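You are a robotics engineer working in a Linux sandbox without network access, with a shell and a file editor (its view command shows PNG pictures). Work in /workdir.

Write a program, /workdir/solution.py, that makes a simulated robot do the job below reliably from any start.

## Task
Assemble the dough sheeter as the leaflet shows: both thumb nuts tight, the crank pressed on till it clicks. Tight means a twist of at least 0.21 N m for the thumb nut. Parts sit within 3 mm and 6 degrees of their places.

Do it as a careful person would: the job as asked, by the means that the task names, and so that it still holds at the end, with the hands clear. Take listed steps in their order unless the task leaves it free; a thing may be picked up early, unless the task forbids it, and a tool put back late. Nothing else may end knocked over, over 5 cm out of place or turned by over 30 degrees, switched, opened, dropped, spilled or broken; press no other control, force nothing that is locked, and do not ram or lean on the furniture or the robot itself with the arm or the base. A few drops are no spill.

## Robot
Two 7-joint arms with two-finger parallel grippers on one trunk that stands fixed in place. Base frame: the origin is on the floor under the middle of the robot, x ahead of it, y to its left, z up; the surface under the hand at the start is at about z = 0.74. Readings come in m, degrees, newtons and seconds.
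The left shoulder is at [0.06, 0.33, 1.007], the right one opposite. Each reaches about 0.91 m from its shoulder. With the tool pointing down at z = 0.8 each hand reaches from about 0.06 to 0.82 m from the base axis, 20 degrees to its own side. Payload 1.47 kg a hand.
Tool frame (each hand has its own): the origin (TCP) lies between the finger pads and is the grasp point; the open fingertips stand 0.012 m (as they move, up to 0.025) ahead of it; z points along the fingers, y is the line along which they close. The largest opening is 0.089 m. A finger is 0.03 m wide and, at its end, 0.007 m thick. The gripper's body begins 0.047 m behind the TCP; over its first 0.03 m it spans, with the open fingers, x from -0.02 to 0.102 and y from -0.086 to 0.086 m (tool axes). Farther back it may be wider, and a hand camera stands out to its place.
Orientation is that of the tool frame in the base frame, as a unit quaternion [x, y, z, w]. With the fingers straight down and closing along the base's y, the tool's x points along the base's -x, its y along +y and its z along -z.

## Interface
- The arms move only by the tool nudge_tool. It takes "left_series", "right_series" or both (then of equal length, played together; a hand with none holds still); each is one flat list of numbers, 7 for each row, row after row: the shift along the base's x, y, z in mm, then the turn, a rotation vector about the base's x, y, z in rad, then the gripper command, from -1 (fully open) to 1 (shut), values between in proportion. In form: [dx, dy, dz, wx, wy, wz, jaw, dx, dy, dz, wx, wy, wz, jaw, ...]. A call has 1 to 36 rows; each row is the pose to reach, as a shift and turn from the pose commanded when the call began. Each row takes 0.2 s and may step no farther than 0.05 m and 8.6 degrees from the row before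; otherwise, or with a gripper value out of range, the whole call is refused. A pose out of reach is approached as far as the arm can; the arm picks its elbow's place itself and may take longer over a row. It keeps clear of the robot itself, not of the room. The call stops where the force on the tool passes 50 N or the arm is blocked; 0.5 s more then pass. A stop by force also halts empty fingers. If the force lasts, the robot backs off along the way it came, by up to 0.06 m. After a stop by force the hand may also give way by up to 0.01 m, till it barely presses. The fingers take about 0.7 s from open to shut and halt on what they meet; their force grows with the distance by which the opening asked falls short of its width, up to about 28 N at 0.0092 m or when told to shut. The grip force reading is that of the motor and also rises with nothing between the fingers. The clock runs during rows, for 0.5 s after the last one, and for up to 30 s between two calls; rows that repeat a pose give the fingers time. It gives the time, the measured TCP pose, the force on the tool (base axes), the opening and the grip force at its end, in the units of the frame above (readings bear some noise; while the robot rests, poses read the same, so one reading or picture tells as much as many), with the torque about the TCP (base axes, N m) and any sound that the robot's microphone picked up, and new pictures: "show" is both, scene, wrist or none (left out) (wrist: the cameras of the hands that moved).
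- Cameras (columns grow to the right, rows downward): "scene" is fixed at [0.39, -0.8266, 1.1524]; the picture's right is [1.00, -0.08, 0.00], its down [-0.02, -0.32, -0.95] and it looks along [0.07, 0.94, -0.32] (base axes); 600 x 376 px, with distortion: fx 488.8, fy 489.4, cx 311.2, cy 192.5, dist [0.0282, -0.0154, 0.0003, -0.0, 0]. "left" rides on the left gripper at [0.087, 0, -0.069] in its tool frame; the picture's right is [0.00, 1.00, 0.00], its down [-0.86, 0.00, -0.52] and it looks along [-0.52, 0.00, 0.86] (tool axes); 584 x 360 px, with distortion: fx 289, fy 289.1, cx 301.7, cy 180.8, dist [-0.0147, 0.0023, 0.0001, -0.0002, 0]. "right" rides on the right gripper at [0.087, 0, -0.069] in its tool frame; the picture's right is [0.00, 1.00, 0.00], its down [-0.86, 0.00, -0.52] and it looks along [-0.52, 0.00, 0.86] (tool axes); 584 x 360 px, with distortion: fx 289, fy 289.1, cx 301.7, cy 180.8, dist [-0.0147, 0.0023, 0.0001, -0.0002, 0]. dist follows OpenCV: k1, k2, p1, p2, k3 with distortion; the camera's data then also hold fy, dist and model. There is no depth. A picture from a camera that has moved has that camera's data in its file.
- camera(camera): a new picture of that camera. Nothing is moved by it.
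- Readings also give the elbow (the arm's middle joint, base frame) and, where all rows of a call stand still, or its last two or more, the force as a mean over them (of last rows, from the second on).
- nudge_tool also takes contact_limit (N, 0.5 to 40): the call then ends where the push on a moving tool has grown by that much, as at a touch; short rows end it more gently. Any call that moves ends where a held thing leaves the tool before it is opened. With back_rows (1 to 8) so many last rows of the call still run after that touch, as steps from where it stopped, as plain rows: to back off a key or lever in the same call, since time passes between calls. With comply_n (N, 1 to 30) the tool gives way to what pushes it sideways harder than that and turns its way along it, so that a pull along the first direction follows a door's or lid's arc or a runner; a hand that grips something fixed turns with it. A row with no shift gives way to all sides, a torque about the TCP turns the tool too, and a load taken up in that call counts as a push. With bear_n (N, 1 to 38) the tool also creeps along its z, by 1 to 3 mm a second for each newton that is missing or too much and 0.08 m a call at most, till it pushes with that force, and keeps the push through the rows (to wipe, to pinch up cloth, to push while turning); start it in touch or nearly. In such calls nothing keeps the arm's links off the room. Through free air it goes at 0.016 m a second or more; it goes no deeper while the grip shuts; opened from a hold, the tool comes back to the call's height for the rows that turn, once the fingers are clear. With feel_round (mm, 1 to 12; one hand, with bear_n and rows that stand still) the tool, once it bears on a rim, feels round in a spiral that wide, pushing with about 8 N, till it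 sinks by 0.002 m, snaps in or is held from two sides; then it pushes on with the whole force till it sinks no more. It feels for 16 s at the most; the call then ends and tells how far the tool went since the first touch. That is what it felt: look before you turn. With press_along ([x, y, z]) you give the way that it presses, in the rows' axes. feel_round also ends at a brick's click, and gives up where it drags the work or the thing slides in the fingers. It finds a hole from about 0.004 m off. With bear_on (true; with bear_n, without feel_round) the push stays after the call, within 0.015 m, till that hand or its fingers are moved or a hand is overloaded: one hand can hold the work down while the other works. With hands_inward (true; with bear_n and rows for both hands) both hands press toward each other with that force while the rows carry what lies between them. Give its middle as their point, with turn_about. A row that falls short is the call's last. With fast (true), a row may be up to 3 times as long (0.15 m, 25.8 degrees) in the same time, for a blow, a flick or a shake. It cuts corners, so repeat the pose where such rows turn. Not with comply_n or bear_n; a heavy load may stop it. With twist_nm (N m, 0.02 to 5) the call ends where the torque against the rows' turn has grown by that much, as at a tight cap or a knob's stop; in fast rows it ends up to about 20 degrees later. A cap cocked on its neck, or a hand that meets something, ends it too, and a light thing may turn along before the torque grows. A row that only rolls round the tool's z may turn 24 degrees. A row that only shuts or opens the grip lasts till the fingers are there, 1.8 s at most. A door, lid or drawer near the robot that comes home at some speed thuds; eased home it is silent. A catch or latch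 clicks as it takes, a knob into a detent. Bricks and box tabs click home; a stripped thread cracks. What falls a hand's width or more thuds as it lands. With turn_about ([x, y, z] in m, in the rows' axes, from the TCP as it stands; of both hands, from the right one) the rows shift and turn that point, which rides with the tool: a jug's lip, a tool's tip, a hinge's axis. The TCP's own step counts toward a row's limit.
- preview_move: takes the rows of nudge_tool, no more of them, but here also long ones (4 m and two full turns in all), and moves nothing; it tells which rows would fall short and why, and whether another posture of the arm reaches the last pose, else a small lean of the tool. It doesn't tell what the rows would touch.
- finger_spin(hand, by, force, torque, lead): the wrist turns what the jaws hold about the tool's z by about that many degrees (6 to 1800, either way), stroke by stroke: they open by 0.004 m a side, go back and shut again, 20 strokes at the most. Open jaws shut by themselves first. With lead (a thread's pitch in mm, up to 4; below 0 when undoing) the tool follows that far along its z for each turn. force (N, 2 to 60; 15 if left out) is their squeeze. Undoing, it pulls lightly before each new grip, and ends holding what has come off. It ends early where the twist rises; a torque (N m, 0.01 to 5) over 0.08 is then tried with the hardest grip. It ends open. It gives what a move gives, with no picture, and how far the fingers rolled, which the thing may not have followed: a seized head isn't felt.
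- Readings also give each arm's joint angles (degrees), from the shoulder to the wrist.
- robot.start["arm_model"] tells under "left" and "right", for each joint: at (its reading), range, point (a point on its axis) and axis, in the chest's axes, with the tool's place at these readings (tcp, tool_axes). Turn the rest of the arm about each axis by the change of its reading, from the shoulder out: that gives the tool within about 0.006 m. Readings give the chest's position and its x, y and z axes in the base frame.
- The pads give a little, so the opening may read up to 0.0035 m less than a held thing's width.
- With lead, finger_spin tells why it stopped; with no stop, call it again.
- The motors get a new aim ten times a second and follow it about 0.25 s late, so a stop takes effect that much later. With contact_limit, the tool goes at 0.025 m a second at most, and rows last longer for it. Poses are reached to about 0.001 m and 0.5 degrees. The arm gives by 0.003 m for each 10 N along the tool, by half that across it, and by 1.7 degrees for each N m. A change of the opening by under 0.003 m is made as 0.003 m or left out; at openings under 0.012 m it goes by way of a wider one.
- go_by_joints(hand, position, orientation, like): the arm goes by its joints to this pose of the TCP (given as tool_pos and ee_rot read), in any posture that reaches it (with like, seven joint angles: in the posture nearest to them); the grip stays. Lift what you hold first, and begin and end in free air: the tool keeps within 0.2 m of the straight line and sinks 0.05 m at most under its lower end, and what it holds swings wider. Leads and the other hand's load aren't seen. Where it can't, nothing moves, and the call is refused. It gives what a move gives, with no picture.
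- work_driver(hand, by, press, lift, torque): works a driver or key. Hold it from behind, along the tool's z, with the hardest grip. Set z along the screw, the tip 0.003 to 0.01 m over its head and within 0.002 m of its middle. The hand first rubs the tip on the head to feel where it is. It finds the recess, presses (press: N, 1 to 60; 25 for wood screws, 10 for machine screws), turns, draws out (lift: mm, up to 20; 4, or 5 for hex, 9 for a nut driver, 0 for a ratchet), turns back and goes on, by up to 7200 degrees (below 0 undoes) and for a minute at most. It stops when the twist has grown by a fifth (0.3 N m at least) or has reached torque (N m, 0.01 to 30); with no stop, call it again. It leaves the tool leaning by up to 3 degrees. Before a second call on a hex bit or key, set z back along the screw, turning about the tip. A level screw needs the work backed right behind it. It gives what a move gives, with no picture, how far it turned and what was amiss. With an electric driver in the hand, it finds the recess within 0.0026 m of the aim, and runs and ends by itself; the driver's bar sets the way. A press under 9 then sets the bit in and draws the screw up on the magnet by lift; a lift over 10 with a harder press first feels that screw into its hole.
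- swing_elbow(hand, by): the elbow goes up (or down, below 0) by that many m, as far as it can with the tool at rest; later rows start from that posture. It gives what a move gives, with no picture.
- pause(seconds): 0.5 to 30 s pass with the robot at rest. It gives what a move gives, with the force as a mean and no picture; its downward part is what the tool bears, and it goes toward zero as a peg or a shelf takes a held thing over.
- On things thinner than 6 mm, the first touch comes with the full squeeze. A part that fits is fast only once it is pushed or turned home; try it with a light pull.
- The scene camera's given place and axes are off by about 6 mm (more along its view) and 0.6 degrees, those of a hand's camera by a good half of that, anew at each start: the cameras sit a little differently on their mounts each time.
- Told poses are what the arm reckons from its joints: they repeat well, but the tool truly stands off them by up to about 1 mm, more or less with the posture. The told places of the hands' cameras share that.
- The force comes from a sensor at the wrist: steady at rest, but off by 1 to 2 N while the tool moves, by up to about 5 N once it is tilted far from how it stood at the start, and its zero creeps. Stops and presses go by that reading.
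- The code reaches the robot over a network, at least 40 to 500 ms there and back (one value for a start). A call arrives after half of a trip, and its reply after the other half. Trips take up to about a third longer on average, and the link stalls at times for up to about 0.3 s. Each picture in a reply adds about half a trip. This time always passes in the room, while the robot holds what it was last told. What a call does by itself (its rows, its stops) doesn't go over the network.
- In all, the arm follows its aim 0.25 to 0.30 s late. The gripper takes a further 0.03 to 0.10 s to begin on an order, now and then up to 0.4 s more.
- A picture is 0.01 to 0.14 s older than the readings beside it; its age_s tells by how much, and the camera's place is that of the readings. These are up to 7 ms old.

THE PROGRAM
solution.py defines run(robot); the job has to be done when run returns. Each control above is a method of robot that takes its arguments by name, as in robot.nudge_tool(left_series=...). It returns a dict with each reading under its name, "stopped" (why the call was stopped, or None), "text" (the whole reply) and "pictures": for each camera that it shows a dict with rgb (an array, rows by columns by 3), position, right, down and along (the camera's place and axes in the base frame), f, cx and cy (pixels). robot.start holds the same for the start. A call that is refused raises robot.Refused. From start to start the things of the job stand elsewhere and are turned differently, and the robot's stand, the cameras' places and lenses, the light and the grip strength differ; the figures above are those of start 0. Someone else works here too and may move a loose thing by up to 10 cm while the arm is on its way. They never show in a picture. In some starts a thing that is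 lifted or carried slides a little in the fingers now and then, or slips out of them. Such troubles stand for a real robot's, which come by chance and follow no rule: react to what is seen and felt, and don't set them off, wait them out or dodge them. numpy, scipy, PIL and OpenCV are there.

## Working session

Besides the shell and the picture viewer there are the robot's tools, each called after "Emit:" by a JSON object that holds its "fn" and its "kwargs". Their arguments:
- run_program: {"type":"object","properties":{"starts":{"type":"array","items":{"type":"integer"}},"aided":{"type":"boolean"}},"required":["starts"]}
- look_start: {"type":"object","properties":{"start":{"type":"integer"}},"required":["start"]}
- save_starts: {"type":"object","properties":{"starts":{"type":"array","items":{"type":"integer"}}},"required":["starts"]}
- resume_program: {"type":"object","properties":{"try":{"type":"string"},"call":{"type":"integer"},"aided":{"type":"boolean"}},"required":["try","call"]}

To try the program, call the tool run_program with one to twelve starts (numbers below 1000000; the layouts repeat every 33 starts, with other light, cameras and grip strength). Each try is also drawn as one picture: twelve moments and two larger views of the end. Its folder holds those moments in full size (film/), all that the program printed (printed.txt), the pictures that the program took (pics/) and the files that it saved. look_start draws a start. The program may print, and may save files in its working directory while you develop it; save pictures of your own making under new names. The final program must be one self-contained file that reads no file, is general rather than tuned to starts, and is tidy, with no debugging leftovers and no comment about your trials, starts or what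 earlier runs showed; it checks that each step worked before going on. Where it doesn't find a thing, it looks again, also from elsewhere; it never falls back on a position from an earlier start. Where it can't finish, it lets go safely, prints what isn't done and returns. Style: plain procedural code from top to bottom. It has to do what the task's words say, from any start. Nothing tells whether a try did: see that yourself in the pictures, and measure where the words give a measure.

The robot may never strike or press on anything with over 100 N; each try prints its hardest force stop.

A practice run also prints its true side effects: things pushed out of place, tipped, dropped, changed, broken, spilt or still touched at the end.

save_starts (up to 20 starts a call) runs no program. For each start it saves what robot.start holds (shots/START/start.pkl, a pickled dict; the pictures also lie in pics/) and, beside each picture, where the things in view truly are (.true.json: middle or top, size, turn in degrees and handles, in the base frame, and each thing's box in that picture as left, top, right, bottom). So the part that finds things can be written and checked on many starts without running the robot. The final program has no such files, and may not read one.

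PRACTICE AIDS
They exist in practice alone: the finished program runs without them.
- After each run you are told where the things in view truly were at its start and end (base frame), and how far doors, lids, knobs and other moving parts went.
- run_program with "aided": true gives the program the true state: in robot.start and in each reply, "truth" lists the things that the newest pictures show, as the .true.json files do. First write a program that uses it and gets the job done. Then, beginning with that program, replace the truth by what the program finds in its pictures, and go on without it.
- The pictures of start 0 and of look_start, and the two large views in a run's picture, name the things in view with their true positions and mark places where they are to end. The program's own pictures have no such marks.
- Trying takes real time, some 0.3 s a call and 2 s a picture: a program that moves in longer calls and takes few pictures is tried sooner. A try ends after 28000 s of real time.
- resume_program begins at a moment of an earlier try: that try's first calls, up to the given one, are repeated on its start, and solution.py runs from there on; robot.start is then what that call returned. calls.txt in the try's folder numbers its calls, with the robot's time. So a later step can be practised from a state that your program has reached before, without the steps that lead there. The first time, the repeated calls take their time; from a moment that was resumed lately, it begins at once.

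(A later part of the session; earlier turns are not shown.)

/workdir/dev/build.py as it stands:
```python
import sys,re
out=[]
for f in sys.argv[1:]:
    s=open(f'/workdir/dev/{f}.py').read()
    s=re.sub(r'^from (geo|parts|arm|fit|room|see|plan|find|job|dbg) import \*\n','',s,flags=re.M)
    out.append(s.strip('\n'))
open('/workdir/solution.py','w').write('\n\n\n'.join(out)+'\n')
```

```bash
cd /workdir; ls; ls dev runs; wc -l dev/*.py solution.py; cat dev/mk.sh
```

```text
dev
pics
runs
shots
solution.py
start0
tmp
dev:
arm.py
build.py
bundle.py
c1.py
c2.py
col.py
data.py
dbg.py
explib.py
find.py
fit.py
geo.py
gm.py
job.py
mk.sh
mont.py
old
old2
p1.py
p2.py
p3.py
parts.py
plan.py
r1.py
r2.py
r3.py
r4.py
r5.py
rec.py
room.py
see.py
shapes0.py
t1.py
t2.py
t3.py
t4.py
t5.py
t6.py
tools.py
v1.py
x1.py

runs:
003_start0
004_start0
005_start0
006_start0
006_start1
007_start15
008_start48
009_start48
010_start48
011_start48
012_start48
013_start36
013_start55
014_start33
014_start39
014_start40
014_start42
014_start43
014_start46
014_start49
014_start54
014_start57
014_start61
014_start63
014_start64
015_start42
015_start43
016_start43
017_start66
017_start67
   153 dev/arm.py
     7 dev/build.py
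    69 dev/bundle.py
    41 dev/c1.py
    28 dev/c2.py
    46 dev/col.py
    62 dev/data.py
    91 dev/dbg.py
    56 dev/explib.py
   230 dev/find.py
    66 dev/fit.py
   260 dev/geo.py
    20 dev/gm.py
   352 dev/job.py
    12 dev/mont.py
     5 dev/p1.py
    37 dev/p2.py
    25 dev/p3.py
   165 dev/parts.py
   206 dev/plan.py
    15 dev/r1.py
    16 dev/r2.py
    15 dev/r3.py
    22 dev/r4.py
    20 dev/r5.py
    40 dev/rec.py
   230 dev/room.py
   331 dev/see.py
    52 dev/shapes0.py
    13 dev/t1.py
    18 dev/t2.py
    16 dev/t3.py
    26 dev/t4.py
    21 dev/t5.py
    27 dev/t6.py
    31 dev/tools.py
    15 dev/v1.py
    71 dev/x1.py
  2086 solution.py
  4996 total
#!/bin/bash
cd /workdir/dev && python3 build.py geo parts arm fit room see plan find job "$@" && python3 -c "
import runpy; runpy.run_path('/workdir/solution.py')" && wc -l /workdir/solution.py
```

```bash
cd /workdir/dev; cat job.py dbg.py
```

```text
from find import *

# ----------------------------------------------------------------------------------------------------------------
# Picking up and putting in
# ----------------------------------------------------------------------------------------------------------------

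# How far before its seat a part is last looked at, and from how near on the seat guides it home.
LEADS = {"bottom bearing": (93, 45), "middle bearing": (75, 40), "top bearing": (35, 12), "white roller": (80, 4),
         "steel roller": (40, 4), "feed plate": (26, 6), "top bridge": (32, 5), "thumb nut": (20, 4.5),
         "flour duster": (22, 6), "crank handle": (26, 6)}
# Sideways steps with which a part feels for its opening.
FEELERS = [radius * rot(Z, angle) @ X for radius, first, count in ((0.9, 0, 6), (1.9, 22, 8))
           for angle in np.arange(first, 360, 360 / count)]


def holds(hand):
    """Whether the hand still has its part; if not, the part is taken to lie below it till it has been seen."""
    arm = arms[hand]
    if arm["held"] and arm["opening"] < 0.4 * arm["width"]:
        T = arm["tool"] @ arm["in hand"]
        arm["held"].update(state="loose", pose=settled(arm["held"]["name"], T[None], np.array([True]))[0], share=0)
        arm["held"], arm["asked"] = None, 30
    return arm["held"] is not None


def back_off(hand, distance=28):
    move(hand, arms[hand]["aim"] @ pose(-distance * Z), step=10)


def let_go(hand, sidestep=0 * X):
    arm = arms[hand]
    arm["held"].update(state="loose", pose=arm["tool"] @ arm["in hand"], share=0)
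    arm["held"] = None
    set_jaws(hand, max(13, arm["width"] + GAP - 1))
    move(hand, shifted(arm["aim"], sidestep))
    back_off(hand)


def pick_up(hand, thing, T, grip):
    """Takes a part that lies at pose T by a grip, and tells whether it is in the hand."""
    arm = arms[hand]
    take_turn(hand)
    arm["asked"], arm["width"] = grip["width"] + GAP + 3 * (grip["width"] < 8), grip["width"]
    thing.setdefault("failed", []).append(T @ grip["pose"])
    if not travel(hand, T @ grip["pose"] @ pose(-45 * Z), rest=2):
        return False
    seen, share = refind(thing["name"], T, [scene(look(hand), bodies(thing), 0.7)], (5, 5, 1, 1, 1, 8),
                         (1.2, 1.2, 0.5, 0.5, 0.5, 2))
    if share < 0.22 or apart(T, seen)[0] > 4:
        return False
    tool = seen @ grip["pose"]
    move(hand, tool @ pose(-32 * Z))
    move(hand, tool, step=5, rest=1, contact_limit=5)
    short = apply(inverse(tool), arm["tool"][:3, 3])
    if np.linalg.norm(short) < 3:
        set_jaws(hand, 0)
        if -min(4, 0.6 * arm["width"]) < arm["opening"] - arm["width"] < 2.5:
            arm["held"], arm["in hand"] = thing, pose(-short * (1, 0, 1)) @ inverse(grip["pose"])
            thing.update(state="held", pose=seen, failed=thing["failed"][:-1])
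            move(hand, shifted(arm["aim"], 30 * Z), step=10)
            return holds(hand)
        set_jaws(hand, max(arm["opening"], arm["width"]) + GAP + 3)
    back_off(hand)
    return False


def set_down(hand, spot):
    """Puts the held part down at a pose on the board."""
    arm = arms[hand]
    tool = spot @ inverse(arm["in hand"])
    if travel(hand, shifted(tool, 30 * Z), rest=2) and holds(hand):
        see_in_hand(look(hand))
        better = spot @ inverse(arm["in hand"])
        tool = better if better[2, 2] < -0.42 and reach(hand, better)[1][0] > 3 else tool
        move(hand, shifted(tool, 22 * Z))
    if holds(hand):
        move(hand, shifted(arm["aim"], Z * (tool[2, 3] - 4 - arm["aim"][2, 3])), step=4, contact_limit=3.5)
    if holds(hand):
        arm["held"]["failed"] = []
        let_go(hand)


def way_in(name):
    """The direction from a part's seat back along the way it comes."""
    return world["frame"][:3, :3] @ (-Y if name == "crank handle" else Z)


def choose_goal(hand, seat):
    """Of the poses that a seat allows the held part: the best (frame's axes), and how far above it the hand stops."""
    arm, name = arms[hand], arms[hand]["held"]["name"]
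    held = {"pose": inverse(arm["in hand"])[None], "width": np.array([arm["width"]])}
    costs, tools = mount_options(name, seat, held, relief(bodies()), [hand], 3)
    k = costs[HANDS.index(hand), :, 0].argmin()
    if not np.isfinite(costs[HANDS.index(hand), k, 0]):
        return None, 0
    goal = seat_poses(name, seat)[k]
    return inverse(world["frame"]) @ goal, (tools[k, 0, 2, 3] - (goal @ held["pose"][0])[2, 3]) * (name in SLIDES)


def line_up(hand, seat):
    """Brings the held part before its seat by sight. Returns the tool's pose for the seat and the lift, or None."""
    arm, name = arms[hand], arms[hand]["held"]["name"]
    way, lead, chosen_for, looks = way_in(name), LEADS[name][0], None, 0
    for _ in range(6):
        if chosen_for is None or np.any(np.array(apart(chosen_for, arm["in hand"])) > (3, 6)):
            (goal, lift), chosen_for, looks = choose_goal(hand, seat), arm["in hand"], 0
            if goal is None:
                return None
            tool = world["frame"] @ goal @ inverse(arm["in hand"])
            arrived = travel(hand, shifted(tool, way * (lead + 25)), rest=2)
        else:
            arrived = not move(hand, shifted(tool, way * lead), step=6, rest=2, contact_limit=4)["stopped"]
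            if not arrived:
                move(hand, shifted(arm["aim"], way * 8), rest=2)
        if not holds(hand) or not see_in_hand(view := look(hand)):
            return None
        before, tool, looks = tool, frame_in(view) @ goal @ inverse(arm["in hand"]), looks + 1
        if looks > 1 and arrived and np.all(np.array(apart(before, tool)) < (3, 3)):
            return tool, lift
    return None


def feel_round(hand, way):
    """Bears lightly on the rim that blocks the held part, and feels round for the opening."""
    arm = arms[hand]
    note(world["robot"].nudge_tool(**{hand + "_series": rows_for(hand, [arm["aim"]] * 2)}, bear_n=6, feel_round=4,
                                   press_along=[float(value) for value in -way]))
    arm["aim"] = arm["tool"]


def put_in(hand, seat):
    """Takes the held part into its seat, feeling for the opening if it is blocked. Tells whether it went in."""
    arm, name = arms[hand], arms[hand]["held"]["name"]
    way, (lead, guided) = way_in(name), LEADS[name]
    for feelers in ([], FEELERS[:6], FEELERS):
        lined_up = line_up(hand, seat)
        if not lined_up:
            return False
        tool, lift = lined_up
        start = lead - 2
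        for step in [0 * X] + feelers:
            aside = shifted(tool, swing(Z, way) @ step)
            move(hand, shifted(aside, way * start), rest=1)
            move(hand, shifted(aside, way * (lift if lift > 3 else -2)), step=3, contact_limit=4)
            left = way @ (arm["tool"][:3, 3] - tool[:3, 3])
            if holds(hand) and left > max(guided, lift + 3) and lift <= 3 and not step.any():
                feel_round(hand, way)
                left = way @ (arm["tool"][:3, 3] - tool[:3, 3])
            if not holds(hand):
                return False
            if left < max(guided, lift + 3):
                return True
            start = left + 3
            move(hand, shifted(arm["aim"], way * 3))
        move(hand, shifted(arm["aim"], way * (lead - start)), step=10)
    return False


# ----------------------------------------------------------------------------------------------------------------
# The nuts and the crank
# ----------------------------------------------------------------------------------------------------------------

NUT_TWIST = 0.3


def upright_over(tip, opening, turns, hands):
    """The best hand and pose for fingers that point down, with their tips at a point (frame's axes)."""
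    tools = np.array([world["frame"] @ pose(tip + Z * fingertip(opening), rot(Z, turn) @ DOWN) for turn in turns])
    best = []
    for hand in hands:
        joints, ease = reach(hand, tools)
        merit = np.minimum(ease, 40) - abs(joints[:, 6]) / 8 + 8 * (hand == world["turn"])
        best.append((merit.max(), hand, tools[merit.argmax()]))
    return max(best, key=lambda option: option[0])[1:]


def tighten(nut, seat):
    """Spins a nut that stands on its stud down till it is tight, and sees that it is down."""
    seen, home = inverse(world["frame"]) @ nut["pose"], pose((*seat[:2, 3], NUT_DOWN))
    for _ in range(4):
        height, tight = np.clip(seen[2, 3], NUT_DOWN, NUT_ON_STUD), False
        hand, tool = upright_over(np.r_[home[:2, 3], height - 4], 27, range(0, 360, 15), HANDS)
        arm, in_frame = arms[hand], inverse(world["frame"]) @ tool
        take_turn(hand)
        arm["asked"] = 38
        if not travel(hand, shifted(tool, 35 * Z), rest=2):
            continue
        tool = frame_in(look(hand)) @ in_frame
        move(hand, shifted(tool, 25 * Z))
        move(hand, tool, step=5, rest=1, contact_limit=5)
        lowest = tool[2, 3] - (height - NUT_DOWN) - 2
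        for _ in range(6 if apart(tool, arm["tool"])[0] < 3 else 0):
            reply = note(world["robot"].finger_spin(hand=hand, by=1800, force=15, torque=NUT_TWIST, lead=1.0))
            arm["aim"], tight = arm["tool"], "rose to the torque" in reply["text"]
            if reply["stopped"] or tight or arm["tool"][2, 3] < lowest:
                break
        set_jaws(hand, 40)
        back_off(hand)
        seen = see_in_seat(hand, nut, home)
        if not sits("thumb nut", seen, home):
            return False
        if tight and seen[2, 3] < NUT_DOWN + 2.2:
            return True
    return False


def brace():
    """Sets the left hand's shut fingers against the bridge's far end, so that the board can't slide away."""
    arms["left"]["asked"] = 0
    _, tool = upright_over(np.array((0, 100 + PAD_HALF + 6, 116)), 0, (90, 270), ["left"])
    if travel("left", tool):
        move("left", shifted(tool, world["frame"][:3, 1] * -14), step=2, contact_limit=5)


def press_crank():
    """With the right hand at the crank and the left bracing the frame, presses harder and harder till it clicks."""
    start, clicked = arms["right"]["aim"], False
    for force in (26, 30, 35, 40):
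        reply = move("right", shifted(start, world["frame"][:3, 1] * (10 + force / 4)), step=1, contact_limit=force)
        clicked = "snap" in reply["text"] or "click" in reply["text"]
        move("right", start)
        if clicked:
            break
    return clicked


def end_brace():
    move("left", shifted(arms["left"]["aim"], world["frame"][:3, 1] * 8))
    park("left")


def push_crank_home():
    """Presses on the hub of a crank that hangs loose on its pin, with the right hand's shut fingers."""
    park("right")
    brace()
    arms["right"]["asked"], clicked = 0, False
    _, tool = upright_over(np.array((0, -141 - PAD_HALF, 92)), 0, (90, 270), ["right"])
    if travel("right", tool):
        move("right", shifted(tool, world["frame"][:3, 1] * 18), step=2, contact_limit=4)
        clicked = press_crank()
        move("right", tool)
    end_brace()
    return clicked


# ----------------------------------------------------------------------------------------------------------------
# The job
# ----------------------------------------------------------------------------------------------------------------

STEPS = [("bottom bearing", (0, -POST_Y, 49)), ("bottom bearing", (0, POST_Y, 49)), ("white roller", (0, 0, 58)),
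         ("middle bearing", (0, -POST_Y, 78)), ("middle bearing", (0, POST_Y, 78)), ("steel roller", (0, 0, 98)),
         ("top bearing", (0, -POST_Y, 110.7)), ("top bearing", (0, POST_Y, 110.7)),
         ("feed plate", (SOCKET_X, 0, SOCKET_TOP)), ("feed plate", (-SOCKET_X, 0, SOCKET_TOP)),
         ("top bridge", (0, 0, 123.3)),
         ("thumb nut", (STUD_X, POST_Y, NUT_ON_STUD)), ("thumb nut", (-STUD_X, -POST_Y, NUT_ON_STUD)),
         ("crank handle", (0, -104.5, 98)), ("flour duster", (0, 0, 160))]


def move_aside(thing):
    """Takes a loose thing to an open place on the board."""
    for _ in range(3):
        chosen = plan(thing, None) if inspect(thing) else None
        if chosen and pick_up(chosen["hand"], thing, chosen["pose"], chosen["grip"]):
            set_down(chosen["hand"], chosen["spot"])
            return
        if not any(thing is other for other in loose()):
            return


def clear_the_way():
    for thing in loose():
        corners = apply(inverse(world["frame"]) @ thing["pose"], SHAPES[thing["name"]]["corners"])
        if in_the_way(corners, 0).any():
            move_aside(thing)


def release(hand):
    """Lets the held part go in its seat; the crank is pressed home first."""
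    thing = arms[hand]["held"]
    if thing["name"] != "crank handle":
        let_go(hand)
        return
    brace()
    thing["clicked"] = press_crank()
    if holds(hand):
        let_go(hand, way_in(thing["name"]) * SIDESTEP)
    end_brace()


def make_fast(thing, seat):
    """Sees that a part sits in its seat, and makes it fast there if it has to be."""
    name, hand = thing["name"], world["turn"]
    seen = see_in_seat(hand, thing, seat)
    if name == "crank handle" and not thing.get("clicked"):
        if seen is None or np.hypot(*(seen - seat)[[0, 2], 3]) > 4 or not push_crank_home():
            return False
        thing["clicked"], seen = True, see_in_seat(hand, thing, seat)
    if not sits(name, seen, seat) or (name == "thumb nut" and not tighten(thing, seat)):
        return False
    thing.update(state="mounted", seat=pose((*seat[:2, 3], NUT_DOWN)) if name == "thumb nut" else seat)
    return True


def install(name, seat):
    """Gets one part of a kind into a seat, by as many moves as that takes."""
    for _ in range(14):
        if name in missing() and not hunt(name):
            return False
        place = apply(world["frame"] @ seat, middle_of(name))
        thing = min(loose(name), key=lambda thing: (thing["share"] > 0, len(thing.get("failed", ())) // 2,
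                                                    np.linalg.norm(centre_of(thing) - place)))
        at_seat = np.linalg.norm((centre_of(thing) - place)[:2]) < (60 if name == "crank handle" else 25)
        if at_seat and (thing["share"] == 0 or centre_of(thing)[2] > place[2] - 8) and make_fast(thing, seat):
            return True
        if not inspect(thing):
            continue
        chosen = plan(thing, seat)
        if not chosen:
            thing.setdefault("failed", []).extend([thing["pose"]] * 2)
            others = [other for other in loose() if np.linalg.norm(centre_of(other) - centre_of(thing)) < 160
                      and other is not thing]
            if others:
                move_aside(min(others, key=lambda other: np.linalg.norm(centre_of(other) - centre_of(thing))))
        elif pick_up(hand := chosen["hand"], thing, chosen["pose"], chosen["grip"]):
            if chosen["spot"] is not None:
                set_down(hand, chosen["spot"])
            elif put_in(hand, seat):
                release(hand)
            elif holds(hand):
                set_down(hand, thing["pose"])
    return False


def run(robot):
    set_up_arms(robot)
    done = 0
    try:
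        if survey():
            for name, place in STEPS:
                if name in ("feed plate", "crank handle"):
                    clear_the_way()
                if not install(name, pose(place)):
                    break
                done += 1
    except robot.Refused as refusal:
        print("A move was refused:", refusal)
    if done < len(STEPS):
        print("Not done:", ", ".join(name for name, _ in STEPS[done:]))
    for hand in HANDS:
        if holds(hand):
            set_down(hand, arms[hand]["held"]["pose"])
        park(hand)
import pickle, time, traceback
RECORDS=[]; T0=time.time(); NOW=[0,0]; DEPTH=[0]; TRUTH=[]
np.set_printoptions(suppress=True,linewidth=200)
def fmt(x):
    if isinstance(x,np.ndarray):
        if x.shape==(4,4):
            T=inverse(world['frame'])@x if 'frame' in world and x[2,3]>500 else x
            return f"<{' '.join(f'{v:.1f}' for v in T[:3,3])}|{' '.join(f'{v:.0f}' for v in np.degrees(rotvec(T[:3,:3])))}>"
        return '['+' '.join(f'{v:.1f}' for v in x.ravel()[:8])+']'
    if isinstance(x,(float,np.floating)): return f'{x:.2f}'
    if isinstance(x,dict):
        if 'image' in x: return f"view{x.get('call')}"
        if 'grip' in x: return f"({x['hand']} c{x['cost']:.1f} {fmt(x['grip'])} tool{fmt(x['pose']@x['grip']['pose'])} spot={fmt(x['spot'])})"
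        if 'width' in x: return f"grip(w{x['width']:.0f} c{x['cost']:.1f} tip{fmt(apply(x['pose'],Z*fingertip(x['width'])))} z{fmt(x['pose'][:3,2])})"
        if 'name' in x: return f"{x['name']}{fmt(x['pose'])}s{x.get('share',0):.2f}"
        return '{}'
    if isinstance(x,(list,tuple)): return '('+', '.join(fmt(v) for v in x)+')'
    return str(x)
def log(*a):
    with open('log.txt','a') as f: print(f'{NOW[1]:4d} {NOW[0]:4.0f}'+' '*DEPTH[0],*[fmt(x) for x in a],file=f)
def tw(A,B): t=twist_between(A,B); return np.r_[t[:3],np.degrees(t[3:])]
def brief(r):
    return ' | '.join(l[:170].replace('the force on the tool changed by as much as was asked','TOUCH') for l in r['text'].split('\n')[1:] if not l.startswith(('left','right','chest')))
LIMIT=[2600,1e9]
class Abort(Exception): pass
class Logged:
    def __init__(s,robot): s.r=robot; s.start=robot.start; s.Refused=robot.Refused
    def __getattr__(s,k):
        f=getattr(s.r,k)
        def g(**a):
            NOW[1]+=1
            if NOW[0]>LIMIT[0] or NOW[0]>LIMIT[1]: raise Abort()
            try: r=f(**a)
            except s.Refused as e: log('REFUSED',k,str(e)[:200]); raise
            NOW[0]=r.get('t',NOW[0])
            if r.get('truth'): TRUTH[:]=r['truth']
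            if r.get('stopped') or 'heard' in r['text'] or k=='finger_spin' or 'feel_round' in a:
                hs=[h for h in HANDS if h+'_series' in a or a.get('hand')==h]
                b=brief(r); b='TOUCH' if b.endswith('TOUCH') and 'heard' not in b else b
                log('>>',k if k!='nudge_tool' else '',b,*[x for h in hs for x in (h,'at',1000*np.array(r[h+'_tool_pos'])-world.get('frame',np.eye(4))[:3,3],'F',np.array(r[h+'_force']),'w',1000*r[h+'_grip_width'])])
            return r
        return g
def meta(v): return {k:v[k] for k in ('K','eye','tool','opening','hand','call')}
def truth_gap(name,T):
    c=apply(T,middle_of(name)); ts=[t for t in TRUTH if t['name']==name]
    if not ts or name=='frame': return ''
    t=min(ts,key=lambda t:np.linalg.norm(1000*np.array(t['centre'])-c))
    return f"err{fmt(c-1000*np.array(t['centre']))}t{t['tilt']}"
def trace(name,pre=False,when=None):
    f=globals()[name]
    def g(*a,**k):
        if pre: log(name+':',*a); DEPTH[0]+=1
        try: r=f(*a,**k)
        finally: DEPTH[0]-=pre
        if pre: log('='+name,r)
        elif when is None or when(r): log(name,*a,'->',r)
        return r
    globals()[name]=g
def instrument():
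    G=globals(); old={k:G[k] for k in ('look','refind','search','set_jaws','run')}
    def look(h): v=old['look'](h); v['call']=NOW[1]; return v
    def refind(name,T,scenes,*a):
        r=old['refind'](name,T,scenes,*a); log('refind',name,[s['call'] for s in scenes],tw(T,r[0]),r[1],truth_gap(name,r[0]))
        RECORDS.append(dict(kind='refind',truth=list(TRUTH),name=name,start=T,pose=r[0],share=r[1],args=a,views=[meta(s) for s in scenes],known=[(b[0]['name'],b[1]) for b in scenes[0]['known']],frame=world.get('frame'))); return r
    def search(name,seed,scenes,thorough=False):
        r=old['search'](name,seed,scenes,thorough)
        if thorough: log('search',r,r['flat'],truth_gap(name,r['pose']))
        if scenes: RECORDS.append(dict(kind='search',truth=list(TRUTH),name=name,seed=seed,pose=r['pose'],share=r['share'],thorough=thorough,views=[meta(s) for s in scenes],known=[(b[0]['name'],b[1]) for b in scenes[0]['known']],frame=world.get('frame')))
        return r
    def set_jaws(h,w): r=old['set_jaws'](h,w); log('jaws',h,w,'->',arms[h]['opening'],'F',arms[h]['force']); return r
    def run(robot):
        try: old['run'](Logged(robot))
        except Abort: log('ABORT'); print('aborted')
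        except BaseException: log(traceback.format_exc()); raise
        finally:
            log('END real',time.time()-T0,'cpu',time.process_time())
            pickle.dump(dict(records=RECORDS,things=things,world={k:v for k,v in world.items() if k!='robot'},model=robot.start['arm_model']),open('records.pkl','wb'))
    G.update(look=look,refind=refind,search=search,set_jaws=set_jaws,run=run)
    for n in 'survey install inspect hunt pick_up set_down put_in release make_fast feel_round tighten move_aside push_crank_home press_crank'.split(): trace(n,True)
    for n in 'plan line_up choose_goal see_in_seat straighten lose'.split(): trace(n)
    trace('travel',when=lambda r:not r); trace('look_at',when=lambda r:r is None)
    fi=G['install']
    def install(n,s): LIMIT[1]=NOW[0]+(650 if n=='thumb nut' else 420); r=fi(n,s); LIMIT[1]=1e9; return r
    G['install']=install
    f=G['find']
    def find(views,names,*a):
        r=f(views,names,*a)
        if names: log('find',names if len(names)<5 else len(names),'->',r if len(r)<5 else len(r))
        return r
    G['find']=find
instrument()
```

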